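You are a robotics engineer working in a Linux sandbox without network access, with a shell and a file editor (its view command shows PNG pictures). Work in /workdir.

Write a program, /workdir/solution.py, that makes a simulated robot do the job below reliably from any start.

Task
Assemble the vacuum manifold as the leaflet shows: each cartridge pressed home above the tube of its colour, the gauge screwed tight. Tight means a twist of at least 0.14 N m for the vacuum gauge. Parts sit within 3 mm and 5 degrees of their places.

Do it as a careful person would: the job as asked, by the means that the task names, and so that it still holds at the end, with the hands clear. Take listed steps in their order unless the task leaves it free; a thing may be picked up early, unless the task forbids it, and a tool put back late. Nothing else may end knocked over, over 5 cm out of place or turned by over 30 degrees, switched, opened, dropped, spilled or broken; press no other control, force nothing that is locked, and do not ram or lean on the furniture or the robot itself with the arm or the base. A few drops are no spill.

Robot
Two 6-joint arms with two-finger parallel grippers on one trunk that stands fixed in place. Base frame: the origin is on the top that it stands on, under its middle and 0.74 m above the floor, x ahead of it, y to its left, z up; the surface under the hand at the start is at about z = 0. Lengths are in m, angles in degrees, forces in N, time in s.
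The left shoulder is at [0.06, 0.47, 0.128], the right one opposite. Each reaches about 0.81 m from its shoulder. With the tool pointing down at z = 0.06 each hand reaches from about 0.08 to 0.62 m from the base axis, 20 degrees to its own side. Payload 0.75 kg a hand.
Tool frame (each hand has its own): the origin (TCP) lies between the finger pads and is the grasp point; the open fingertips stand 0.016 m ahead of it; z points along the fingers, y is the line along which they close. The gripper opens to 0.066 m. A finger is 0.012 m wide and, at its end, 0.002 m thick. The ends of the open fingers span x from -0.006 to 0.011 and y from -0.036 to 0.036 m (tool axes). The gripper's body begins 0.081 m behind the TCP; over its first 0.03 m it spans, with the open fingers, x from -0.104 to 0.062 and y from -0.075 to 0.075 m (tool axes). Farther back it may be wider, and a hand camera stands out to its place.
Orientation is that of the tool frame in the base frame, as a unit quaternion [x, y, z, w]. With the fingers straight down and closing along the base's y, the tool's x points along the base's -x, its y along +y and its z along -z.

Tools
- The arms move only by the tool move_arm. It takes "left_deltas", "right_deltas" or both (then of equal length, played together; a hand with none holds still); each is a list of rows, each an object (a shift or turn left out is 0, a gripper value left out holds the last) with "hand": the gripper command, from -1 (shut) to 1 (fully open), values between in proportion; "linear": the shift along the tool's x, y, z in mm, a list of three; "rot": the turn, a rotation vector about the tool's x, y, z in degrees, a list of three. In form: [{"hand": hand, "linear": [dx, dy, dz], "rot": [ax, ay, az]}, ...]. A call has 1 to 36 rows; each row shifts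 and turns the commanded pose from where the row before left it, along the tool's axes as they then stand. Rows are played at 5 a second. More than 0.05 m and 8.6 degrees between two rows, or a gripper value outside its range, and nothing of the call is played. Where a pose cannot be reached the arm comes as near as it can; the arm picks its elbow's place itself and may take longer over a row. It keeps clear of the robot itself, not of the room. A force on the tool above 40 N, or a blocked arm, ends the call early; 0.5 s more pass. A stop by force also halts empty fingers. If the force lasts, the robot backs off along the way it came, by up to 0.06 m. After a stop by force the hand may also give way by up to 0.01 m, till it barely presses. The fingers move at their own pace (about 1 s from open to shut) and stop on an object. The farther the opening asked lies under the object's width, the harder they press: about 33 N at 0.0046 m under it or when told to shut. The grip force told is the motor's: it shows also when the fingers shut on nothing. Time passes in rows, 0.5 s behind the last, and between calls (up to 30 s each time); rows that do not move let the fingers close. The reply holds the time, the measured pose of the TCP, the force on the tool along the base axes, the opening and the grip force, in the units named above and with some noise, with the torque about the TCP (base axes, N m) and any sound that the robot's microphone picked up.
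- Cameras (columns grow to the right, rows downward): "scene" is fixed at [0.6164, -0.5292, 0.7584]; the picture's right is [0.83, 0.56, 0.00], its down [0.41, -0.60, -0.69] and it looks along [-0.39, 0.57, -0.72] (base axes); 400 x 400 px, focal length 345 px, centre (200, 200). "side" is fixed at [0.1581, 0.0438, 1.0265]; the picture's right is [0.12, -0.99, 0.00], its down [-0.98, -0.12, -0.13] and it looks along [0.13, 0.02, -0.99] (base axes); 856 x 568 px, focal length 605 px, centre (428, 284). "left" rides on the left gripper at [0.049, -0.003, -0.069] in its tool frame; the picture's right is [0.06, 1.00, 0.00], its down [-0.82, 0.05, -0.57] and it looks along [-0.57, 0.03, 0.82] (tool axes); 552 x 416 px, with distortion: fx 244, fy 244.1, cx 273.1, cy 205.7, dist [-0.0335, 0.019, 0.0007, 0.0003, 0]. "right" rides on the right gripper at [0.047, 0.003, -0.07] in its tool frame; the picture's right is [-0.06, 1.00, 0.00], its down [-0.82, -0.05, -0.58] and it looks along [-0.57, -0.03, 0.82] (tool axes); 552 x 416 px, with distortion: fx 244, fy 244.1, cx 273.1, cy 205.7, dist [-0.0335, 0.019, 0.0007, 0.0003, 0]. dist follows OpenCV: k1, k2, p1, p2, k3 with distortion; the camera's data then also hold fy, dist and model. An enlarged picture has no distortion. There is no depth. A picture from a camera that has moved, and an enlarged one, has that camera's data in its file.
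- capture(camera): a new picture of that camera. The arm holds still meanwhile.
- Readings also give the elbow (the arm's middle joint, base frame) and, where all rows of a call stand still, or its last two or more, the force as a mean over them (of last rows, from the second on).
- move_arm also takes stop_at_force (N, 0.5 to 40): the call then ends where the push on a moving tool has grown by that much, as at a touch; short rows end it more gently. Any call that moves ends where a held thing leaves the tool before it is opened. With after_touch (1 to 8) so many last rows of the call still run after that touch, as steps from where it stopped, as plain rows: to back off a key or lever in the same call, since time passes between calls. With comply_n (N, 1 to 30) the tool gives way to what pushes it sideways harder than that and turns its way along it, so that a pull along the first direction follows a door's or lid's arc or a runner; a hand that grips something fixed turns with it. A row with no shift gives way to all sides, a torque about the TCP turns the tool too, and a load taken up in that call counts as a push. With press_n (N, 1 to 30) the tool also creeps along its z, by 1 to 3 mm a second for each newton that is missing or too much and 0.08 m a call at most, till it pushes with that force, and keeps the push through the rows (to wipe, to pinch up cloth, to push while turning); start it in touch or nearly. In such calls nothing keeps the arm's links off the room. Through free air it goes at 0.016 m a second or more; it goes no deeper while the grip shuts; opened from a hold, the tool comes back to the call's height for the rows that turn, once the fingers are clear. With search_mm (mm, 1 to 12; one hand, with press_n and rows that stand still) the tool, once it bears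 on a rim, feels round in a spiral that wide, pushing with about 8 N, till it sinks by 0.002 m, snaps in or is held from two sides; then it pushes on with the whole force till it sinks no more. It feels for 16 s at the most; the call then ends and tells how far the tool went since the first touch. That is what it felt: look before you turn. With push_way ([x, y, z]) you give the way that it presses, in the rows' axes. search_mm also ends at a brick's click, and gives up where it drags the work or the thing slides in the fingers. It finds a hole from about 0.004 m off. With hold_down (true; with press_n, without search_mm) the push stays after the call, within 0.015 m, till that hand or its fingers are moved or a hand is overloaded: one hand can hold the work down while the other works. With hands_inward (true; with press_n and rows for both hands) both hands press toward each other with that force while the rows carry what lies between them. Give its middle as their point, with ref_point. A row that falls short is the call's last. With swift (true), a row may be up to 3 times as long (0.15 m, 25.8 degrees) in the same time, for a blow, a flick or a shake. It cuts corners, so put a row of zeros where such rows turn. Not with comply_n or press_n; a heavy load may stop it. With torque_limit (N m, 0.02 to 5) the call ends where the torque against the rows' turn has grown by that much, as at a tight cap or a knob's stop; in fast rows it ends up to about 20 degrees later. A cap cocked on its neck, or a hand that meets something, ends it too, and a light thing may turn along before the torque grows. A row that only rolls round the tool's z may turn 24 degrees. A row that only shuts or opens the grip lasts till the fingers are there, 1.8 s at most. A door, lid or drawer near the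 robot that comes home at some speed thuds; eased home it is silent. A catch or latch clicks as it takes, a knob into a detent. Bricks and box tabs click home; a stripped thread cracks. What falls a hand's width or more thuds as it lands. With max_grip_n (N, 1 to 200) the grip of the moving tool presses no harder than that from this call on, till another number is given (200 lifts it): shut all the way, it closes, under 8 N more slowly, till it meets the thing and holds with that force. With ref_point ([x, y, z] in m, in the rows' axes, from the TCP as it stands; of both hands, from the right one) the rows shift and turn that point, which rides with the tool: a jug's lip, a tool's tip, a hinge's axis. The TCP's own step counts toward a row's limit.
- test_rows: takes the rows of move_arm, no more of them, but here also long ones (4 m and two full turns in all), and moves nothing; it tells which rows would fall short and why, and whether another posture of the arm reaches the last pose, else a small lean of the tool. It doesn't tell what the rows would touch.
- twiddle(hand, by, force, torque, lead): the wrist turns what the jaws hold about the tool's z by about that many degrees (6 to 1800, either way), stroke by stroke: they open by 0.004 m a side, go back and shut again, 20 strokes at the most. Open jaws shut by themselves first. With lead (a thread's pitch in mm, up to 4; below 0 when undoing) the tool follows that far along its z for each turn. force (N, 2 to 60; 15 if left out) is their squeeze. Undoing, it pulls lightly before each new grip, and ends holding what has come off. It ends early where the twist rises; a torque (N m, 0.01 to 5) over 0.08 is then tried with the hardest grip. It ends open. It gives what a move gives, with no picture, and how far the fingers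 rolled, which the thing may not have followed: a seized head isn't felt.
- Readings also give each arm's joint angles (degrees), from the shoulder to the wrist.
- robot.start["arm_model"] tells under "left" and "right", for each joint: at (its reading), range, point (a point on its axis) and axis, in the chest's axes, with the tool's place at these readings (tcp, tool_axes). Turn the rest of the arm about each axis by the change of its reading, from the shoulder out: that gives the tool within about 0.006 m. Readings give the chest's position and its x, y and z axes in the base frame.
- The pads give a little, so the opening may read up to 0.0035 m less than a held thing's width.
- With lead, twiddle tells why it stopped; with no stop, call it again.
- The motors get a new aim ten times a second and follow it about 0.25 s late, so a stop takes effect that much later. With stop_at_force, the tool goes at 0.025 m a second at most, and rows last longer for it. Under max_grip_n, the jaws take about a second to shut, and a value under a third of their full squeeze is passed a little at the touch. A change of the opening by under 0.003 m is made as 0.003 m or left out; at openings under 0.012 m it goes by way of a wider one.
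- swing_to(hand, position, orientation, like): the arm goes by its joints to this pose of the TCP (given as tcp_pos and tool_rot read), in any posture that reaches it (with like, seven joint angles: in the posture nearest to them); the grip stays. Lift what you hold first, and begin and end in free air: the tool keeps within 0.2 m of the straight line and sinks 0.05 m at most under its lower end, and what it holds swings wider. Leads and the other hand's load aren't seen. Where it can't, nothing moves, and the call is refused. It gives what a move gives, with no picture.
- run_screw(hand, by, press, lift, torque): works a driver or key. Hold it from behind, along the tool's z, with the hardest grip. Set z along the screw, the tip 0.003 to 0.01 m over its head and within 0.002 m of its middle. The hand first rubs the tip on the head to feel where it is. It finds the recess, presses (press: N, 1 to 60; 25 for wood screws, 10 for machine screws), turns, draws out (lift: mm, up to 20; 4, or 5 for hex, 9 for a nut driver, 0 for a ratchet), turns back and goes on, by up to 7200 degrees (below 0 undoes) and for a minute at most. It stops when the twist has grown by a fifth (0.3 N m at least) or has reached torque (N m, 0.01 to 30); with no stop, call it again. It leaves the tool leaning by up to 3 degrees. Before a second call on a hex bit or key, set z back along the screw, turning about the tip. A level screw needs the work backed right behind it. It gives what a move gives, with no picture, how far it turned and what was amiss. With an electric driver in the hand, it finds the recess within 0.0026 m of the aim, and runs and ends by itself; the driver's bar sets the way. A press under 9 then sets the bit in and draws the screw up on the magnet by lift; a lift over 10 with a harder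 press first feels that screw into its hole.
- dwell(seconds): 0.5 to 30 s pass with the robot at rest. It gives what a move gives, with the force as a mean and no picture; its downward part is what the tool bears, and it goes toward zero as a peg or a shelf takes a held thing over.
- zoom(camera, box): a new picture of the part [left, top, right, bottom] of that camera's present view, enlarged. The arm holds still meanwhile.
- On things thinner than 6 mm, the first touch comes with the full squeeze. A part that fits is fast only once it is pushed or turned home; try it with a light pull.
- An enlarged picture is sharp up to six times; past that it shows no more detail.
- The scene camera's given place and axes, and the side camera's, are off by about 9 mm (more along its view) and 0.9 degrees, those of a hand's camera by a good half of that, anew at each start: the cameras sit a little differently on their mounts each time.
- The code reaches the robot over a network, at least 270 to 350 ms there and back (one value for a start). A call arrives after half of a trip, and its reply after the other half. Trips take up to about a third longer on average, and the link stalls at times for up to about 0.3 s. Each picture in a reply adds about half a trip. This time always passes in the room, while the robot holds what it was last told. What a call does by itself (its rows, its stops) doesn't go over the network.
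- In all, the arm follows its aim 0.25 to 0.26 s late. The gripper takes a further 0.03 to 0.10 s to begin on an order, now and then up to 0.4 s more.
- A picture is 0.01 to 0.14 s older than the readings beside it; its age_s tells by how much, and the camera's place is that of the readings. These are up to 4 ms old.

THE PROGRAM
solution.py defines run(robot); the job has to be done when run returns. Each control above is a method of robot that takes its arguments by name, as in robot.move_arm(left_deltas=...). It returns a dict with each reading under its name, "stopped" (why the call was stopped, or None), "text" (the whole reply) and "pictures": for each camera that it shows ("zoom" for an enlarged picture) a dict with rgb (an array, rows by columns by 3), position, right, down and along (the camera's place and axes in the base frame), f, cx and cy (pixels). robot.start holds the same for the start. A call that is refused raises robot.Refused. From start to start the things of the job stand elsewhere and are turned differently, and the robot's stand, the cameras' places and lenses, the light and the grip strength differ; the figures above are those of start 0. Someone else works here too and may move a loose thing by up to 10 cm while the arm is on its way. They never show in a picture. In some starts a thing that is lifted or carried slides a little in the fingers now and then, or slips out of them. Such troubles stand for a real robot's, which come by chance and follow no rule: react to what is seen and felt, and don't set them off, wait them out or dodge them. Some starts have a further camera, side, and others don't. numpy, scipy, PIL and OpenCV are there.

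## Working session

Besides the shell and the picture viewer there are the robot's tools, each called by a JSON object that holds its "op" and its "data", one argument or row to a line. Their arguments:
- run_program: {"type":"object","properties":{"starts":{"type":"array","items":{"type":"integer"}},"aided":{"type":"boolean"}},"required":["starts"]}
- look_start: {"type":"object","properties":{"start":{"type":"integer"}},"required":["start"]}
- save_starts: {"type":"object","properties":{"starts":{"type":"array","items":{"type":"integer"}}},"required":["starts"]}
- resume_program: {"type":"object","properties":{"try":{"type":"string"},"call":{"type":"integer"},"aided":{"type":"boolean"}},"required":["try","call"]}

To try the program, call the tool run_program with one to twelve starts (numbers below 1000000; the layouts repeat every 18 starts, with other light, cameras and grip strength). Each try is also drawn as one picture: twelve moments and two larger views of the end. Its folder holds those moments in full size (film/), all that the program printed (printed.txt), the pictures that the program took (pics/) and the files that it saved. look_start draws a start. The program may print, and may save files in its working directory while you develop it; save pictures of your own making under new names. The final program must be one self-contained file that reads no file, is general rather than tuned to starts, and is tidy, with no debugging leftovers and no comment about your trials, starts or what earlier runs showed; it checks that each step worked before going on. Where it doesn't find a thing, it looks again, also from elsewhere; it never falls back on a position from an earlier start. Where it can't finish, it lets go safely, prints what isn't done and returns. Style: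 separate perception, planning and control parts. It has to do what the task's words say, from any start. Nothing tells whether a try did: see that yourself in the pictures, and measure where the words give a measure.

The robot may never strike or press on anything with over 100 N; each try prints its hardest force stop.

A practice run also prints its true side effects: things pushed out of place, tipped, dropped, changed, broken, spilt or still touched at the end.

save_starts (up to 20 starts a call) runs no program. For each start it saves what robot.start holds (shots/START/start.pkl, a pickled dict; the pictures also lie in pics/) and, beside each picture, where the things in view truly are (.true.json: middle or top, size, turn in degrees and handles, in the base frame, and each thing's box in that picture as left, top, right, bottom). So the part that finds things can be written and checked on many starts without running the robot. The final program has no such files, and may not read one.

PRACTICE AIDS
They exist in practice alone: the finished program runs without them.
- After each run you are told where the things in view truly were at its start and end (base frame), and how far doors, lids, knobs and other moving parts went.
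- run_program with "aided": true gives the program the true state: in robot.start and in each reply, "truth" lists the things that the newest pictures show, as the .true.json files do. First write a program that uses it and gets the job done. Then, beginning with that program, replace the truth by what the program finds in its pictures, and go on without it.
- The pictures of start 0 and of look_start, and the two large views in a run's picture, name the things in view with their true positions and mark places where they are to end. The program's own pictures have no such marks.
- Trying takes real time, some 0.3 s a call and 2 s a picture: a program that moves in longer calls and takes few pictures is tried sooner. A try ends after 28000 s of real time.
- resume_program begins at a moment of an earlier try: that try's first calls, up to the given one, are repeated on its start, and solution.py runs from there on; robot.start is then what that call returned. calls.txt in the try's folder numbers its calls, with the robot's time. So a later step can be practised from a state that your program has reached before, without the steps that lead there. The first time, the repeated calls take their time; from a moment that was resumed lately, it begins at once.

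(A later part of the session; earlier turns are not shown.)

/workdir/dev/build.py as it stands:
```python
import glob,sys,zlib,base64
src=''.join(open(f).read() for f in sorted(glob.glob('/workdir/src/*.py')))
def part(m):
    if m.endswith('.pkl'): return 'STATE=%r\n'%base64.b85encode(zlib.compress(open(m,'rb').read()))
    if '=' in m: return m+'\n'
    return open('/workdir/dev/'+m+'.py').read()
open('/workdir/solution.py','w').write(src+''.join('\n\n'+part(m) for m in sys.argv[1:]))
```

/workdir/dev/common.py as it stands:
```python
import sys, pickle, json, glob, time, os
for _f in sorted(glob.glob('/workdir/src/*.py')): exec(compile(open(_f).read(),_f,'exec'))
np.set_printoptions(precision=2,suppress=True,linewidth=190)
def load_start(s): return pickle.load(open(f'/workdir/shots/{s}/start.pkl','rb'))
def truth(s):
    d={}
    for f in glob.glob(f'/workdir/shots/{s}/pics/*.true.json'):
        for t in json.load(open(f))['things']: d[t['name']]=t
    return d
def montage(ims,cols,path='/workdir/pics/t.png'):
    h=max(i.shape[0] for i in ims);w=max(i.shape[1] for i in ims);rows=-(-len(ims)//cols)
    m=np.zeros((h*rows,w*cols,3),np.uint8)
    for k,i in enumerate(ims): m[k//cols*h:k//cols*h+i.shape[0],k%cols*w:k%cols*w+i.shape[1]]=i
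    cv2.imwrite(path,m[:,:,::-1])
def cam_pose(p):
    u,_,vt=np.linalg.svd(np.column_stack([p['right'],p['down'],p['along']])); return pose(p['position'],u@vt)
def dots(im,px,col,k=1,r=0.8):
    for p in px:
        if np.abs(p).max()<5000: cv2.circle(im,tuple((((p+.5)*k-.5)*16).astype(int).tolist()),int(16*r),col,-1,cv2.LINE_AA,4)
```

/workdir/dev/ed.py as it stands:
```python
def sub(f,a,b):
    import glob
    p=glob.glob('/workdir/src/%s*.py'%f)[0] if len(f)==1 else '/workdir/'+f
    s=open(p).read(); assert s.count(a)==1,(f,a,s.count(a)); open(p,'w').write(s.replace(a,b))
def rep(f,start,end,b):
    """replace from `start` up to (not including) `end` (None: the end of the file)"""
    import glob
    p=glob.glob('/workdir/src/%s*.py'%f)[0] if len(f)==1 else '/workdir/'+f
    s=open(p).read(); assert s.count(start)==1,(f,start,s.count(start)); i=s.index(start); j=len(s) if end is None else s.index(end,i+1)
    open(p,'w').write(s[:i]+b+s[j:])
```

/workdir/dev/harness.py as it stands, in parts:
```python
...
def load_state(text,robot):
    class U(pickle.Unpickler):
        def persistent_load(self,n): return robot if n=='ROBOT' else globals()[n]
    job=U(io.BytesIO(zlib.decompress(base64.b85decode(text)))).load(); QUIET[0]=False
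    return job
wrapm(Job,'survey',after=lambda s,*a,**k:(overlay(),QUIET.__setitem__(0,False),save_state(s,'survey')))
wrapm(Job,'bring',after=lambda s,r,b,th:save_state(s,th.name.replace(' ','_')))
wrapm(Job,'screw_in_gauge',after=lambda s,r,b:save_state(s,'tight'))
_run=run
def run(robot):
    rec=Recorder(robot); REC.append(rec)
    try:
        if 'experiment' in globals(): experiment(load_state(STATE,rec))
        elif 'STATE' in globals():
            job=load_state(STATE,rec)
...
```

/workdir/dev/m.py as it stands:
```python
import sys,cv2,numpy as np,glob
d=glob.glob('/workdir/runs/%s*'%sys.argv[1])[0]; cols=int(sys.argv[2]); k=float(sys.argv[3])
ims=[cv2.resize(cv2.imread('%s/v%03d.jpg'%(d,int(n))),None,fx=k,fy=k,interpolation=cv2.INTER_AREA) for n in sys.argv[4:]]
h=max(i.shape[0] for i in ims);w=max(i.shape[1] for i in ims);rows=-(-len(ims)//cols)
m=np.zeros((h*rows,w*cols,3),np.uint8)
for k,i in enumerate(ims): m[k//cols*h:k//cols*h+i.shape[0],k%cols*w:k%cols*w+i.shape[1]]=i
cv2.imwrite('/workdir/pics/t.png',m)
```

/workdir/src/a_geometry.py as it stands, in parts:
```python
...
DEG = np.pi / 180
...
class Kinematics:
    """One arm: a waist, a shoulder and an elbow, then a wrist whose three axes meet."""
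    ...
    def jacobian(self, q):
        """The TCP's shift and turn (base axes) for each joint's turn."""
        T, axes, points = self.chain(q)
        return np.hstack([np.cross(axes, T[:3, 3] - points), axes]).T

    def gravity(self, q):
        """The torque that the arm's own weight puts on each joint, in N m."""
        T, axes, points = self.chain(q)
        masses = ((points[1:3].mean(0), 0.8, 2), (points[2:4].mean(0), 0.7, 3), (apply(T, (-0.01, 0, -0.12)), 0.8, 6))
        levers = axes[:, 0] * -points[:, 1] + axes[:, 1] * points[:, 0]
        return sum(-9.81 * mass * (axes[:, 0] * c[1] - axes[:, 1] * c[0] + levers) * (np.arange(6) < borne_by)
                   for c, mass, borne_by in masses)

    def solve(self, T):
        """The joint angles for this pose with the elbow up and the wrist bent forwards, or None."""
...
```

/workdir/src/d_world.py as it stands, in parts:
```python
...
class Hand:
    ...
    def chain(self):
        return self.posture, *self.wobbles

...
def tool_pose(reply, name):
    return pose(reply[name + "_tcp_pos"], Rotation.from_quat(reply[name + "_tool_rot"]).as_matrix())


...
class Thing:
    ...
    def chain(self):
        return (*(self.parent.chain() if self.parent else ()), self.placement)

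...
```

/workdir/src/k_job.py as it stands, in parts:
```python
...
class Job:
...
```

```bash
cd /workdir; python3 - <<'E'
exec(open('dev/ed.py').read())
sub('dev/harness.py','''QUIET[0]=False
    return job''','''QUIET[0]=False
    global Hand
    H=Hand; Hand=lambda n,s:job.world.hands[n=='right']; fresh=Job(robot); Hand=H
    for a,b in zip(job.world.things,fresh.world.things):
        for k,v in vars(b).items():
            if k in ('shape','grasps','rests') or not hasattr(a,k): setattr(a,k,v)
    for a,b in zip(job.sites.values(),fresh.sites.values()): vars(a).update({k:v for k,v in vars(b).items() if k!='parent'})
    for a,b in [(job,fresh),(job.body,fresh.body),(job.scout,fresh.scout),(job.scout.eyes,fresh.scout.eyes),*zip(job.body.arms.values(),fresh.body.arms.values())]:
        for k,v in vars(b).items():
            if not hasattr(a,k): setattr(a,k,v)
    return job''')
E
python3 dev/build.py harness runs/021_start4/state_rack.pkl; sed -n 53,58p runs/021_start4/calls.txt | cut -c1-100
```

```text
53 133.6 s move_arm
54 133.9 s zoom
55 134.7 s zoom
56 142.3 s move_arm
57 147.2 s move_arm
58 147.5 s capture
```

{"op": "resume_program", "data": {
  "try": "021_start4",
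  "call": 55,
  "aided": true
}}

```text
start 4: the program ran to its end; ended at 435 s after 156 calls; force stops 0; side effects: none; picture: runs/022_start4/film.png
truly, at the start (base frame, m): manifold tank middle [0.22, -0.005, 0.053], turned -5.0 degrees; collection rack middle [0.268, 0.396, 0.042], turned 36.0 degrees; manifold lid middle [0.112, 0.268, 0.016], turned 93.0 degrees; red collection tube middle [0.265, -0.225, 0.042], turned -90.0 degrees; yellow collection tube middle [0.265, -0.275, 0.042], turned -90.0 degrees; blue collection tube middle [0.265, -0.175, 0.042], turned -90.0 degrees; vacuum gauge middle [0.295, -0.33, 0.04], turned -90.0 degrees; red cartridge middle [0.102, -0.263, 0.009], turned 122.0 degrees; yellow cartridge middle [0.36, 0.116, 0.009], turned -30.0 degrees; blue cartridge middle [0.442, -0.121, 0.009], turned -65.0 degrees; cartridge stand middle [0.295, -0.255, 0.016], turned -90.0 degrees; leaflet middle [0.615, -0.055, 0.133], turned -85.0 degrees
truly, at the end (base frame, m): manifold tank middle [0.22, -0.005, 0.053], turned -5.0 degrees; collection rack middle [0.207, -0.004, 0.056], turned -4.0 degrees; manifold lid middle [0.209, -0.004, 0.116], turned -5.0 degrees; red collection tube middle [0.139, 0.001, 0.057], turned -54.0 degrees; yellow collection tube middle [0.173, -0.001, 0.057], turned -64.0 degrees; blue collection tube middle [0.208, -0.003, 0.057], turned -65.0 degrees; vacuum gauge middle [0.279, -0.01, 0.145], turned -54.0 degrees; red cartridge middle [0.102, -0.263, 0.009], turned 122.0 degrees; yellow cartridge middle [0.36, 0.116, 0.009], turned -30.0 degrees; blue cartridge middle [0.442, -0.121, 0.009], turned -65.0 degrees; cartridge stand middle [0.294, -0.255, 0.016],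 turned -90.0 degrees; top plate middle [0.275, 0.865, 0.014], turned -84.0 degrees; glassware stand middle [0.165, -0.88, 0.017], turned -90.0 degrees
the way is out of reach
```

```bash
cd /workdir; grep -vE ' see .* q0\.[6-9]' runs/022_start4/notes.txt | cut -c1-190 | awk '/TAKE.*lid/{p=1} p||/PLACED|TAKE|MISS|see/'
```

```text
  0 TAKE right red tube t=135 lean 0 open 38 cost 0.0
 27 PLACED red tube [-1.5 -0.6  1.4] tilt [ 0.5 -0.4] [0.138, 0.0, 0.057] z[0.019, 0.094] yaw-54.0 tilt1
 27 TAKE right yellow tube t=192 lean 0 open 38 cost 0.0
 37   r see yellow tube q0.54 n126 moved [-0.1  0.1 -0.4] [0.2 0.2 0. ]
 51 PLACED yellow tube [-0.4  1.2  1.2] tilt [-0.1 -0.6] [0.173, -0.001, 0.057] z[0.019, 0.094] yaw-64.0 tilt0
 51 TAKE right blue tube t=238 lean 0 open 38 cost 0.0
 66   r see rack q0.55 n217 moved [-0.4  0.1 -0.3] [-0.1 -0.1 -0. ]
 70   r see blue tube q0.58 n74 moved [-0.2  0.1  0.1] [0.2 0.3 0. ]
 74   r see rack q0.54 n177 moved [-0.1  0.2 -0.2] [-0.1  0.1  0. ]
 74 PLACED blue tube [0.5 1.3 1. ] tilt [ 0.2 -0.6] [0.208, -0.003, 0.057] z[0.019, 0.094] yaw-65.0 tilt0
 74 TAKE left lid t=284 lean 0 open 66 cost 0.0
 78   slide 38: off [-1.4 -1.1  0.2] 0.5° F [ 1.1 -0.8  5. ]
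 80   slide 5: off [ 1.   0.4 -0.3] 0.5° F [ 0.8 -1.   2.8]
 81   slide 18: off [0.4 0.9 0.6] 0.3° F [ 0.9 -0.6  4.9]
 82   grip 0 -> 57.4 33.0
 83   slide 32: off [-1.7  0.4 -2. ] 0.4° F [-0.3 -1.2 -8.3]
 84 PUT lid on tank t=306 h 0 open 66 cost 0.3
 88   WATCH
 90   r MISS tank q0.49 n53
 90   WATCH
 93   slide 3: off [-0.  -1.3 -3.9] 0.6° F [  5.4 -17.1   1.2]
 94   slide 7: off [-0.4  0.2  0.7] 0.3° F [  4.7 -13.7  -0.9]
 96   r see tank q0.56 n30 moved [0.8 0.  0.6] [ 0.1 -0.1 -0.1]
 96   foot [-0.5  0.6 13.1] tilt [ 0.4 -0.1] doubt 0.67 [0.207, -0.003, 0.129] z[0.113, 0.146] yaw-4.0 tilt1
 97   slide 3: off [ 0.4 -0.1  1.7] 0.3° F [ 0.9 -5.3 -1.5]
 98   slide 2: off [ 0.1  1.5 -1.3] 0.5° F [ 1.  -3.6  1.2]
 99   slide 9: off [-0.2 -1.3  4.6] 0.7° F [-0.8 -0.7  2. ]
101   r see tank q0.55 n30 moved [0.4 0.3 0.5] [ 0.1 -0.1 -0. ]
101   foot [-0.2 -1.5  4.7] tilt [0.1 0.6] doubt 0.69 [0.208, -0.005, 0.12] z[0.103, 0.137] yaw-5.0 tilt1
102   slide 6: off [ 0.2 -0.6  2. ] 0.2° F [-0.9  0.2 -6.7]
104   slide 2: off [ 0.2 -0.8  1.3] 0.7° F [-1.7  4.  -2.2]
105   slide 2: off [-0.3  0.2  0.6] 0.2° F [-4.7 11.9 -4.3]
107   r MISS tank q0.42 n30
107   foot [ 0.2  0.6 14. ] tilt [-0.  -0.4] doubt 0.72 [0.208, -0.004, 0.129] z[0.112, 0.145] yaw-4.0 tilt1
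108   slide 4: off [-0.4 -0.2  1. ] 0.1° F [ 1.6 -3.2  0.6]
109   slide 1: off [-0.2 -0.4 -0.4] 0.1° F [ 2.1 -6.2 -0.5]
110   slide 10: off [0.7 0.9 1.5] 0.3° F [ 1.9 -7.2 11.5]
112   r MISS tank q0.24 n31
112   foot [1.1 1.1 2.1] tilt [ 0.2 -0.1] doubt 0.73 [0.209, -0.004, 0.116] z[0.1, 0.133] yaw-5.0 tilt1
113   slide 0: off [ 0.1 -0.2  0.1] 0.3° F [ 1.6 -7.2  6.9]
114   grip 66 -> 66.1 0.1
115   slide 60: off [ 0.8  1.  -0.6] 0.4° F [-2.2  8.8 -4.1]
117   r MISS tank q0.13 n30
117   foot [1.4 1.9 1.7] tilt [ 0.1 -0.9] doubt 0.71 [0.209, -0.004, 0.116] z[0.1, 0.132] yaw-5.0 tilt0
117 PLACED lid [1.4 1.9 1.7] tilt [ 0.1 -0.9] [0.209, -0.004, 0.116] z[0.1, 0.132] yaw-5.0 tilt0
117 STATE lid
117 TAKE right gauge t=359 lean 0 open 64 cost 0.0
121   slide 39: off [2.7 0.8 1.3] 0.4° F [0.2 1.4 3.6]
123   slide 6: off [-1.8 -1.3 -1.1] 0.2° F [-0.8 -1.4  1.1]
124   slide 2: off [ 0.9  0.1 -0.2] 0.2° F [-5.8 -3.2 -0.4]
125   slide 18: off [0.4 1.6 1.1] 0.4° F [0.6 0.5 4.8]
126   slide 2: off [ 0.2 -2.5 -1.2] 0.4° F [-1.1  0.5  1. ]
127   slide 3: off [-0.9  0.9 -0.5] 0.6° F [ 0.2  0.4 -4.1]
128   grip 0 -> 40.3 32.4
129   slide 24: off [-0.6 -0.8 -1.6] 0.4° F [ 1.1  0.7 -8.6]
130 PUT gauge on lid t=389 h 0 open 56 cost 0.0
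134    STOPPED: stopped in row 5 (right hand): the force on the tool changed by as much as was asked; the commanded pose now l
134   slide 15: off [ 0.7 -0.2  5.4] 0.5° F [ -5.1 -14.1  -5.4]
135   r see lid q0.56 n63 moved [-0.3 -0.1 -0.4] [ 0.  -0.  -0.3]
135   foot [ 0.9 -0.2 17.7] tilt [ 0.2 -0.2] doubt 0.33 [0.279, -0.011, 0.164] z[0.144, 0.183] yaw-54.0 tilt1
136   slide 8: off [-0.2  1.2  1.8] 0.6° F [ 8.6 16.8  3.1]
137   slide 2: off [ 0.5 -1.8 -1.3] 0.4° F [1.2 2.  0.2]
138   slide 9: off [0.3 0.9 0.8] 0.3° F [1.7 3.9 2.7]
139   r see lid q0.59 n53 moved [-0.2 -0.6 -0.2] [ 0.2  0.  -0.1]
139   foot [0.4 1.5 0.9] tilt [-0.1 -0.8] doubt 0.38 [0.279, -0.01, 0.147] z[0.127, 0.166] yaw-54.0 tilt1
140   slide 0: off [-0.1 -0.2 -0.3] 0.1° F [-4.4 -9.8 -3.5]
141   grip 56 -> 56.2 0.0
142   slide 60: off [0.1 0.2 4.8] 0.8° F [ -7.1 -14.9  -7.6]
143   foot [ 0.1  0.9 -0.8] tilt [0.2 0.3] doubt 0.39 [0.279, -0.01, 0.145] z[0.126, 0.164] yaw-54.0 tilt0
143 PLACED gauge [ 0.1  0.9 -0.8] tilt [0.2 0.3] [0.279, -0.01, 0.145] z[0.126, 0.164] yaw-54.0 tilt0
143 STATE gauge
143 SCREW right t=410 lean 0 stroke 180
146    STOPPED: stopped in row 3 (right hand): the force on the tool changed by as much as was asked; the commanded pose now l
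146   slide 38: off [ 1.9  1.1 29.8] 0.6° F [1.4 4.1 1. ]
147   grip 56 -> 56.2 0.0
147 TROUBLE the way is out of reach
147 SCREW right t=419 lean 0 stroke 180
150    STOPPED: stopped in row 2 (right hand): the force on the tool changed by as much as was asked; the commanded pose now l
150   slide 43: off [-1.1 -1.2 46.2] 0.8° F [1.2 1.7 2.5]
151   grip 56 -> 56.2 0.1
151 TROUBLE the way is out of reach
151 SCREW right t=424 lean 0 stroke 180
154    STOPPED: stopped in row 3 (right hand): the force on the tool changed by as much as was asked; the commanded pose now l
154   slide 45: off [-0.3 -0.1 32.3] 0.3° F [-0.5 -2.2 -4.6]
155   grip 56 -> 56.2 0.0
155 TROUBLE the way is out of reach
155 TROUBLE the way is out of reach
156 END t=435
```

```bash
cd /workdir; export OMP_NUM_THREADS=1 OPENBLAS_NUM_THREADS=1; cat > dev/w1.py <<'E'
exec(open('/workdir/dev/common.py').read())
def moves(run,startrun=None):
    d=pickle.load(open(glob.glob('runs/%s*'%run)[0]+'/log.pkl','rb'))
    st=d['start'] if 'arm_model' in d['start'] else load_start(int(glob.glob('runs/%s*'%run)[0].split('start')[1]))
    K={n:Kinematics(st['arm_model'][n],np.array(st['chest position'])) for n in('left','right')}
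    def tau(r,n):
        q=K[n].solve(tool_pose(r,n)); return -K[n].jacobian(q).T@np.r_[r[n+'_contact_force'],r[n+'_ft_torque']]
    out=[];prev={}
    for e in d['notes']:
        if e[0]=='move':
            _,n,q0,goal,q1,lead,ok,strain,i=e; r=d['log'][i-1][2]; t=tau(r,n)
            j=max([k for k in range(i-1) if n+'_deltas' in d['log'][k][1]],default=None)
            if n in prev and j is not None: out.append(dict(n=n,i=i,q0=q0,goal=goal,q1=q1,ok=ok,lead0=prev[n][0],lead1=lead,t0=tau(d['log'][j][2],n),t1=t,strain=strain,K=K[n],r=r,kw=d['log'][i-1][1],strain0=prev[n][1]))
            prev[n]=(lead,strain)
    return out
if __name__=='__main__':
  M=moves('021')+moves('022')
  M=[m for m in M if m['ok']]
  for m in M:
    miss=(m['q1']-m['goal'])/DEG
    if m['i']<100 and m in M[:45] if False else False: pass
  for m in M[20:62]:
    print('%3d %s d'%(m['i'],m['n'][0]),((m['goal']-m['q0'])/DEG)[[1,2,4]],'miss',((m['q1']-m['goal'])/DEG)[[1,2,4]],'lead0',m['lead0'][[1,2]]/DEG,'t0',m['t0'][[1,2,4]],'t1',m['t1'][[1,2,4]], 'S' if 'stop_at_force' in m['kw'] else '')
  print(np.percentile(np.abs([m['t1'] for m in M]),[50,80,95],axis=0))
E
python3 dev/w1.py
```

```text
 42 r d [ 13.4   33.61 -48.51] miss [ 0.49  0.43 -0.17] lead0 [0.28 0.3 ] t0 [0.51 1.17 0.62] t1 [ 0.97  1.57 -0.09] 
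 46 l d [-1.13  2.48 -1.93] miss [ 0.22 -0.48  0.56] lead0 [-0.69  0.3 ] t0 [0.01 3.96 4.18] t1 [0.45 4.27 4.12] 
 47 l d [-0.22  0.48 -0.56] miss [-0.33  0.43 -0.3 ] lead0 [-0.69  0.3 ] t0 [0.45 4.27 4.12] t1 [0.61 3.9  3.65] 
 48 l d [  0.01  18.54 -18.34] miss [-0.36  0.02 -0.23] lead0 [-0.69  0.3 ] t0 [0.61 3.9  3.65] t1 [ 1.08  0.66 -0.14] S
 51 l d [-0. -0. -0.] miss [0.02 0.14 0.02] lead0 [0.69 0.3 ] t0 [ 1.08  0.66 -0.14] t1 [-1.01 -2.24 -1.4 ] 
 53 l d [-0.89 -9.98 10.87] miss [-0.15 -0.86  0.81] lead0 [0.68 0.3 ] t0 [1.03 1.89 0.95] t1 [-1.98 -2.03 -0.68] 
 56 l d [-54.45  46.28  10.17] miss [ 0.48  1.07 -0.72] lead0 [-0.43 -0.3 ] t0 [-1.98 -2.03 -0.68] t1 [0.04 2.41 1.74] 
 57 r d [  3.37 -22.52  19.02] miss [-0.25  0.4  -0.05] lead0 [0.37 0.3 ] t0 [ 0.97  1.57 -0.09] t1 [-0.49 -2.55 -1.13] 
 59 r d [ 1.96  5.35 -8.72] miss [ 0.03 -0.3   0.09] lead0 [ 0.42 -0.3 ] t0 [-0.49 -2.55 -1.13] t1 [ 1.11  0.96 -0.2 ] S
 61 r d [ 0.17  0.86 -1.04] miss [-0.12  0.25 -0.33] lead0 [0.42 0.3 ] t0 [ 1.11  0.96 -0.2 ] t1 [1.11 1.5  0.15] 
 62 r d [ 1.79  1.68 -3.26] miss [-0.18  0.16 -0.3 ] lead0 [0.42 0.3 ] t0 [1.11 1.5  0.15] t1 [ 1.18  1.28 -0.03] S
 64 r d [-3.31 -4.36  7.66] miss [ 0.37 -0.13  0.23] lead0 [0.42 0.3 ] t0 [1.05 0.46 0.  ] t1 [-1.75 -1.11  0.49] 
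 66 r d [ 29.57 -56.49  27.58] miss [-0.14 -0.01 -0.03] lead0 [-0.41 -0.3 ] t0 [-1.75 -1.11  0.49] t1 [ 1.64  0.6  -0.54] 
 69 r d [  0.14  11.09 -11.14] miss [ 0.1  -0.52  0.47] lead0 [0.65 0.3 ] t0 [ 1.64  0.6  -0.54] t1 [ 1.62  1.14 -0.05] S
 71 r d [-0.46  1.52 -1.51] miss [ 0.46 -0.47  0.47] lead0 [0.65 0.3 ] t0 [ 1.62  1.14 -0.05] t1 [0.06 3.54 2.72] 
 72 r d [-0.46  0.47 -0.47] miss [-0.05  0.39 -0.3 ] lead0 [-0.65  0.3 ] t0 [0.06 3.54 2.72] t1 [-0.01  3.7   2.85] 
 73 r d [ 1.81  5.53 -7.37] miss [-0.34  0.08 -0.19] lead0 [-0.65  0.3 ] t0 [-0.01  3.7   2.85] t1 [ 2.86  1.93 -0.05] S
 75 r d [-0. -0. -0.] miss [-0.03  0.04 -0.17] lead0 [0.65 0.3 ] t0 [ 2.86  1.93 -0.05] t1 [ 1.57  0.74 -0.18] 
 77 r d [-2.15 -8.17 10.32] miss [-0.16  0.5  -0.27] lead0 [0.64 0.3 ] t0 [-0.29 -1.27 -0.69] t1 [-2.52 -0.89  0.72] 
 79 r d [ 0.21 -1.82  1.93] miss [-0.31  0.05 -0.05] lead0 [-0.64 -0.3 ] t0 [-2.52 -0.89  0.72] t1 [-1.25 -3.16 -1.87] 
 81 r d [ 1.11  5.99 -6.99] miss [-0.18 -0.02 -0.11] lead0 [ 0.64 -0.3 ] t0 [-1.25 -3.16 -1.87] t1 [1.97 1.52 0.08] S
 83 r d [ 0.31  0.66 -0.71] miss [ 0.35 -0.26  0.17] lead0 [0.65 0.3 ] t0 [1.97 1.52 0.08] t1 [1.39 1.49 0.36] 
 84 r d [-0.35  0.26 -0.17] miss [ 0.28 -0.16  0.07] lead0 [0.65 0.3 ] t0 [1.39 1.49 0.36] t1 [0.33 3.55 2.59] 
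 85 r d [ 0.56  2.3  -3.06] miss [-0.34 -0.17  0.27] lead0 [-0.65  0.3 ] t0 [0.33 3.55 2.59] t1 [ 1.56  1.06 -0.07] S
 86 r d [ 0.34  0.17 -0.27] miss [-0.07  0.32 -0.27] lead0 [0.65 0.3 ] t0 [ 1.56  1.06 -0.07] t1 [1.68 1.56 0.25] 
 87 r d [ 0.07 -0.32  0.27] miss [-0.01  0.26 -0.32] lead0 [0.65 0.3 ] t0 [1.68 1.56 0.25] t1 [-1.06 -3.27 -1.89] 
 89 r d [ -1.82 -15.51  17.33] miss [ 0.08 -0.2   0.38] lead0 [ 0.65 -0.3 ] t0 [-0.38 -2.5  -1.64] t1 [-1.5  -3.12 -1.78] 
 91 r d [ 0.79 -2.47  2.17] miss [ 0.15 -0.32  0.15] lead0 [ 0.44 -0.3 ] t0 [-1.5  -3.12 -1.78] t1 [-1.47 -3.5  -2.24] 
 94 r d [ -0.06  11.22 -10.92] miss [ 0.07 -0.1  -0.29] lead0 [ 0.65 -0.3 ] t0 [-1.47 -3.5  -2.24] t1 [1.26 1.2  0.18] S
 96 r d [-0.37  1.01 -0.71] miss [ 0.32 -0.18  0.35] lead0 [0.65 0.3 ] t0 [1.26 1.2  0.18] t1 [0.3  3.62 2.62] 
 97 r d [-0.32  0.18 -0.35] miss [ 0.03  0.29 -0.11] lead0 [-0.65  0.3 ] t0 [0.3  3.62 2.62] t1 [-0.55  2.07  1.93] 
 98 r d [ 1.61  5.8  -7.62] miss [-0.62  0.08 -0.22] lead0 [-0.65  0.3 ] t0 [-0.55  2.07  1.93] t1 [2.15 1.54 0.03] S
100 r d [-0. -0. -0.] miss [-0.02  0.22 -0.36] lead0 [0.65 0.3 ] t0 [2.15 1.54 0.03] t1 [0.94 1.79 0.78] 
102 r d [-2.04 -8.33 10.37] miss [-0.02 -0.71  0.81] lead0 [0.64 0.3 ] t0 [0.74 2.06 1.09] t1 [-2.49 -1.2   0.46] 
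104 r d [ 0.39 -0.1   0.23] miss [-0.38 -0.13 -0.16] lead0 [-0.64 -0.3 ] t0 [-2.49 -1.2   0.46] t1 [ 0.8  -0.04 -0.55] 
106 r d [ 1.36  5.83 -6.69] miss [ 0.05  0.22 -0.1 ] lead0 [ 0.64 -0.3 ] t0 [ 0.8  -0.04 -0.55] t1 [1.83 1.48 0.12] S
108 r d [ 0.06  0.45 -0.77] miss [ 0.07  0.31 -0.32] lead0 [0.65 0.3 ] t0 [1.83 1.48 0.12] t1 [1.44 1.19 0.07] 
109 r d [-0.07 -0.31  0.32] miss [ 0.07 -0.22  0.41] lead0 [0.65 0.3 ] t0 [1.44 1.19 0.07] t1 [-0.88 -1.48 -0.81] 
110 r d [ 0.78  2.36 -3.4 ] miss [-0.03 -0.38  0.35] lead0 [ 0.05 -0.3 ] t0 [-0.88 -1.48 -0.81] t1 [ 1.86  1.16 -0.12] S
111 r d [ 0.03  0.38 -0.35] miss [ 0.22  0.31 -0.62] lead0 [0.65 0.3 ] t0 [ 1.86  1.16 -0.12] t1 [ 0.94  0.4  -0.07] 
112 r d [-0.22 -0.31  0.62] miss [0.01 0.11 0.22] lead0 [0.65 0.3 ] t0 [ 0.94  0.4  -0.07] t1 [-2.68 -1.43  0.32] 
114 r d [ -1.66 -15.75  17.41] miss [-0.17  0.78 -0.68] lead0 [-0.65 -0.3 ] t0 [0.58 0.82 0.51] t1 [-1.7  -3.26 -1.79] 
[[0.17 1.12 1.5  0.1  0.67 0.02]
 [0.37 1.89 3.25 0.17 2.07 0.04]
 [0.6  2.59 3.97 0.26 3.   0.06]]
```

```bash
cd /workdir; export OMP_NUM_THREADS=1 OPENBLAS_NUM_THREADS=1; cat > dev/w2.py <<'E'
__name__='x'
s=open('/workdir/dev/w1.py').read().replace("return -K[n].jacobian(q).T@np.r_[r[n+'_contact_force'],r[n+'_ft_torque']]","T,ax,pts=K[n].chain(q); return -np.cross(ax,pts[4]-pts)@np.array(r[n+'_contact_force'])")
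exec(s)
M=[m for m in moves('021')+moves('022')+moves('020') if m['ok'] and not m['strain'].any()]
for j in (0,1,2):
    y=np.array([(m['q1']-m['goal'])[j]/DEG for m in M])
    X=np.array([[m['t0'][j],m['lead0'][j]/DEG+m['strain0'][j]/DEG,m['lead1'][j]/DEG,m['t1'][j],1] for m in M])
    small=np.array([np.abs(m['goal']-m['q0']).max()<20*DEG for m in M])
    for cols in ([0,1,2,3,4],[0,1,2,4],[1,2,4]):
        A=X[small][:,cols]; c=np.linalg.lstsq(A,y[small],rcond=None)[0]; print(j,cols,c,'sd %.3f -> %.3f'%(y[small].std(),(y[small]-A@c).std()),small.sum())
    big=np.array([abs((m['goal']-m['q0'])[j])>1.5*DEG for m in M]); sg=np.sign(X[:,2])
    for s_ in(1,-1):
        k=big&(sg==s_); G=np.array([m['K'].gravity(m['q1'])[j] for m in M])
        print('   end torque dir',s_,X[k,3].mean().round(2),X[k,3].std().round(2),np.polyfit(G[k]+1e-9*np.arange(k.sum()),X[k,3],1))
E
python3 dev/w2.py 2>&1 | grep -v -i rank
```

```text
0 [0, 1, 2, 3, 4] [-0.    0.08  0.18  0.02 -0.  ] sd 0.102 -> 0.099 181
0 [0, 1, 2, 4] [-0.    0.07  0.2  -0.  ] sd 0.102 -> 0.099 181
0 [1, 2, 4] [ 0.07  0.2  -0.  ] sd 0.102 -> 0.099 181
   end torque dir 1 0.13 0.25 [7751070.38       0.03]
   end torque dir -1 -0.12 0.15 [-8556.55    -0.12]
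1 [0, 1, 2, 3, 4] [ 0.06 -0.04 -0.14 -0.    0.03] sd 0.212 -> 0.189 181
1 [0, 1, 2, 4] [ 0.06 -0.04 -0.14  0.03] sd 0.212 -> 0.189 181
1 [1, 2, 4] [ 0.11 -0.13 -0.01] sd 0.212 -> 0.194 181
   end torque dir 1 0.93 0.39 [0.05 0.69]
   end torque dir -1 -1.89 0.77 [-0.32 -0.68]
2 [0, 1, 2, 3, 4] [ 0.18 -0.47  0.59 -0.17 -0.06] sd 0.371 -> 0.340 181
2 [0, 1, 2, 4] [ 0.14 -0.3   0.01 -0.04] sd 0.371 -> 0.356 181
2 [1, 2, 4] [ 0.14  0.05 -0.05] sd 0.371 -> 0.368 181
   end torque dir 1 0.94 0.4 [0.05 0.79]
   end torque dir -1 -1.2 0.48 [ 0.07 -1.43]
```

```bash
cd /workdir; export OMP_NUM_THREADS=1 OPENBLAS_NUM_THREADS=1; cat >> dev/w2.py <<'E'
print('----')
R=[]
for run in('021','022'):
    A=moves(run)
    for n in('left','right'):
        B=[m for m in A if m['n']==n]
        for k in range(3,len(B)):
            if all(b['ok'] for b in B[k-3:k+1]) and np.abs(B[k]['goal']-B[k]['q0']).max()<20*DEG:
                R.append([(b['q1']-b['goal'])/DEG for b in B[k-3:k+1]]+[(B[k]['q0']-B[k-1]['q1'])/DEG,B[k]['t0'],(B[k]['goal']-B[k]['q0'])/DEG,B[k]['lead0']/DEG,B[k]['lead1']/DEG])
R=np.array(R)
for j in range(6):
    y=R[:,3,j]
    for cols in([2,1,0,4],[2,1,0,4,5,7,8]):
        X=np.column_stack([R[:,cols,j],np.ones(len(y))]); c=np.linalg.lstsq(X,y,rcond=None)[0]; print(j,c,'%.3f -> %.3f'%(y.std(),(y-X@c).std()),len(y))
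print(np.corrcoef(R[:,3].T))
d=pickle.load(open('runs/021_start4/log.pkl','rb'))
for i in (83,84,85,86): print(i,d['log'][i-1][1],d['log'][i-1][2]['text'][:420])
E
python3 dev/w2.py 2>&1 | sed -n '/----/,$p' | cut -c1-1500
```

```text
----
0 [-0.34 -0.25  0.02  0.32 -0.  ] 0.091 -> 0.082 175
0 [-0.38 -0.21  0.02  0.24  0.    0.11 -0.06 -0.  ] 0.091 -> 0.081 175
1 [-0.03 -0.23  0.03  0.09 -0.01] 0.216 -> 0.208 175
1 [-0.14 -0.08  0.04 -0.39  0.04  0.01 -0.18  0.01] 0.216 -> 0.178 175
2 [-0.38 -0.21 -0.09 -1.14 -0.03] 0.310 -> 0.279 175
2 [-0.41 -0.2  -0.12 -1.4   0.1  -0.18 -0.24 -0.02] 0.310 -> 0.263 175
3 [-0.38 -0.26 -0.05 -0.47 -0.01] 0.172 -> 0.153 175
3 [-0.21 -0.28 -0.05 -0.41  0.   -0.14  0.49 -0.01] 0.172 -> 0.144 175
4 [-0.5  -0.3  -0.21 -0.79  0.02] 0.307 -> 0.260 175
4 [-0.52 -0.3  -0.23 -0.89 -0.    0.09 -0.12  0.02] 0.307 -> 0.259 175
5 [-0.4  -0.16 -0.01 -0.72  0.01] 0.241 -> 0.217 175
5 [-0.2  -0.13  0.07 -0.58  0.   -0.09  0.87  0.02] 0.241 -> 0.197 175
[[ 1.   -0.01 -0.11 -0.35 -0.    0.47]
 [-0.01  1.   -0.39  0.13  0.4  -0.01]
 [-0.11 -0.39  1.   -0.1  -0.82 -0.12]
 [-0.35  0.13 -0.1   1.    0.11 -0.37]
 [-0.    0.4  -0.82  0.11  1.    0.05]
 [ 0.47 -0.01 -0.12 -0.37  0.05  1.  ]]
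83 {'right_deltas': [{'linear': [0.02292546713411614, 1.8778767212781766, 1.4526776952273335], 'rot': [-0.2775119085548332, 0.033184096086480236, 0.2654988156945512]}, {'linear': [0.39681824080263145, 0.611036805980153, 3.0025696041193624], 'rot': [-0.09180961145587792, 0.12276753574151096, 0.1228851295435163]}, {'linear': [0.20137862566510858, 0.272186794048751, 1.501528100491714], 'rot': [-0.03704921202875947, 0.06219579402158743, 0.0593751199435009]}, {}, {}]} time_s: 203.1
left_tcp_pos: [0.2807, 0.5343, 0.2818]
left_tool_rot: [0.013, 0.999, -0.03, 0.008]
left_contact_force: [0.4, 0.1, 0.9]
left_mean force: [1.03, -0.17, 0.23]
left_ft_torque: [-0.04, -0.02, 0.01]
left_finger_gap: 0.0441
left_grip_force: 0.0
left_joint angles: [-19.3, -23.4, 0.0, 103.0, 3.5, 100.7, -20.2]
left_elbow: [-0.0009, 0.4491, 0.427]
right_tcp_pos: [0.1358, 0.014, 0.1183]
right_tool_rot: [-0.687, 0.
84 {'right_deltas': [{'linear': [-0.2749378565405636, -0.9035515716441789, -6.369882466105814], 'rot': [0.06291290868066214, -0.762224579106327, -0.22537131293649323]}, {'linear': [-0.016253025400217447, -1.5615489359095125, -5.786996857936669], 'rot': [0.05978301237018147, -0.7079310072293158, 0.004995768683409092]}, {'linear': [0.12142414097996226, -0.15011617737878402, -0.39404378299462417], 'rot': [-0.0024126801414277857, -0.06202013304549308, -0.06940681665801952]}, {}, {}]} time_s: 204.9
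left_tcp_pos: [0.2807, 0.5343, 0.2818]
left_tool_rot: [0.013, 0.999, -0.03, 0.008]
left_contact_force: [0.4, 0.7, 0.2]
left_mean force: [0.43, 0.05, 0.47]
left_ft_torque: [0.01, -0.05, 0.0]
left_finger_gap: 0.0441
left_grip_force: 0.2
left_joint angles: [-19.3, -23.4, 0.0, 103.0, 3.5, 100.7, -20.2]
left_elbow: [-0.0009, 0.4491, 0.427]
right_tcp_pos: [0.1351, 0.014, 0.1183]
right_tool_rot: [-0.69, 0.723,
85 {'right_deltas': [{'linear': [1.1908597275155468, -0.43881288304234434, 12.646167126697332], 'rot': [0.20399364881766482, 0.9793749896470769, 0.13512071261488423]}, {'linear': [0.8230271016328554, 0.4269504799767898, 10.57902432642166], 'rot': [0.07515558822290001, 0.19294160119889853, -0.03344438686353504]}, {'linear': [0.29187671132277493, 0.17682544345573592, 4.0814128956817575], 'rot': [0.05046300556078355, -0.04496598067145943, -0.012392552217019168]}, {}, {}], 'stop_at_force': 18} time_s: 207.3
left_tcp_pos: [0.2807, 0.5343, 0.2818]
left_tool_rot: [0.013, 0.999, -0.03, 0.008]
left_contact_force: [1.2, -0.4, -0.1]
left_mean force: [1.35, -0.08, 0.09]
left_ft_torque: [-0.01, 0.03, 0.01]
left_finger_gap: 0.0441
left_grip_force: 0.1
left_joint angles: [-19.3, -23.4, 0.0, 103.0, 3.5, 100.7, -20.2]
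left_elbow: [-0.0009, 0.4491, 0.427]
right_tcp_pos: [0.1358, 0.0138, 0.1056]
right_tool_rot: [-0.689, 
86 {'right_deltas': [{'linear': [0.020494300676032057, 0.31184684681798136, 0.8894410584350948], 'rot': [-0.013858830861131839, 0.0520282378498538, -0.25670620747349526]}, {'linear': [0.06361218644608535, 0.5933604154136352, 1.8273534925991457], 'rot': [-0.019011691544644632, 0.11346010934020499, -0.15748888850895282]}, {'linear': [0.032096377393070474, 0.29675568997095114, 0.9136024356130867], 'rot': [-0.009522663209497136, 0.056726024474075515, -0.05859916893017091]}, {}, {}]} time_s: 209.1
left_tcp_pos: [0.2807, 0.5343, 0.2818]
left_tool_rot: [0.013, 0.999, -0.03, 0.008]
left_contact_force: [-0.1, -0.7, 0.7]
left_mean force: [0.68, -0.12, 0.43]
left_ft_torque: [0.0, -0.01, -0.01]
left_finger_gap: 0.0441
left_grip_force: 0.1
left_joint angles: [-19.3, -23.4, 0.0, 103.0, 3.5, 100.7, -20.2]
left_elbow: [-0.0009, 0.4491, 0.427]
right_tcp_pos: [0.1364, 0.0132, 0.1009]
right_tool_rot: [-0.692, 
```

```bash
cd /workdir; ls runs/022_start4/v*.jpg | sed 's/.*v//;s/.jpg//' | tr '\n' ' '; python3 dev/m.py 022 3 0.55 87 88 90 92 95 96 101 112 117
```

```text
003 005 013 015 016 019 023 027 029 031 037 039 040 043 047 051 053 055 061 063 064 066 070 074 077 079 084 086 088 090 092 095 096 100 101 103 106 107 111 112 116 117 120 122 130 132 133 135 139 143 145 149 153 [ WARN:0@0.008] global loadsave.cpp:275 findDecoder imread_('/workdir/runs/022_start4/v087.jpg'): can't open/read file: check file path/integrity
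Traceback (most recent call last):
  File "/workdir/dev/m.py", line 3, in <module>
    ims=[cv2.resize(cv2.imread('%s/v%03d.jpg'%(d,int(n))),None,fx=k,fy=k,interpolation=cv2.INTER_AREA) for n in sys.argv[4:]]
         ~~~~~~~~~~^^^^^^^^^^^^^^^^^^^^^^^^^^^^^^^^^^^^^^^^^^^^^^^^^^^^^^^^^^^^^^^^^^^^^^^^^^^^^^^^^^^
cv2.error: OpenCV(4.12.0) /io/opencv/modules/imgproc/src/resize.cpp:4208: error: (-215:Assertion failed) !ssize.empty() in function 'resize'
```

View /workdir/pics/t.png

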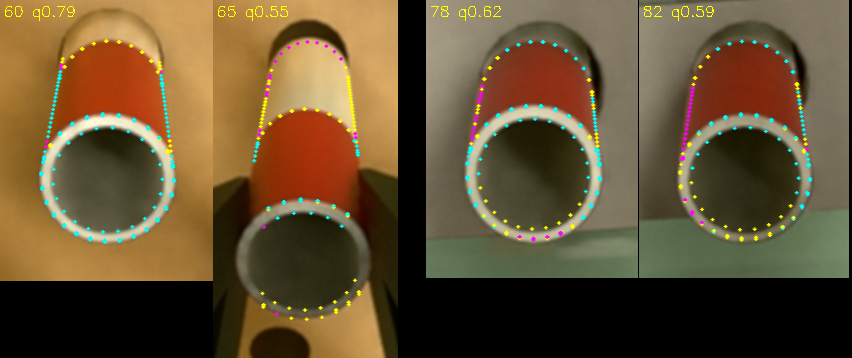

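```bash
cd /workdir; python3 dev/m.py 022 3 0.55 88 90 92 96 112 116 117 135 143
```

```text
(no output)
```

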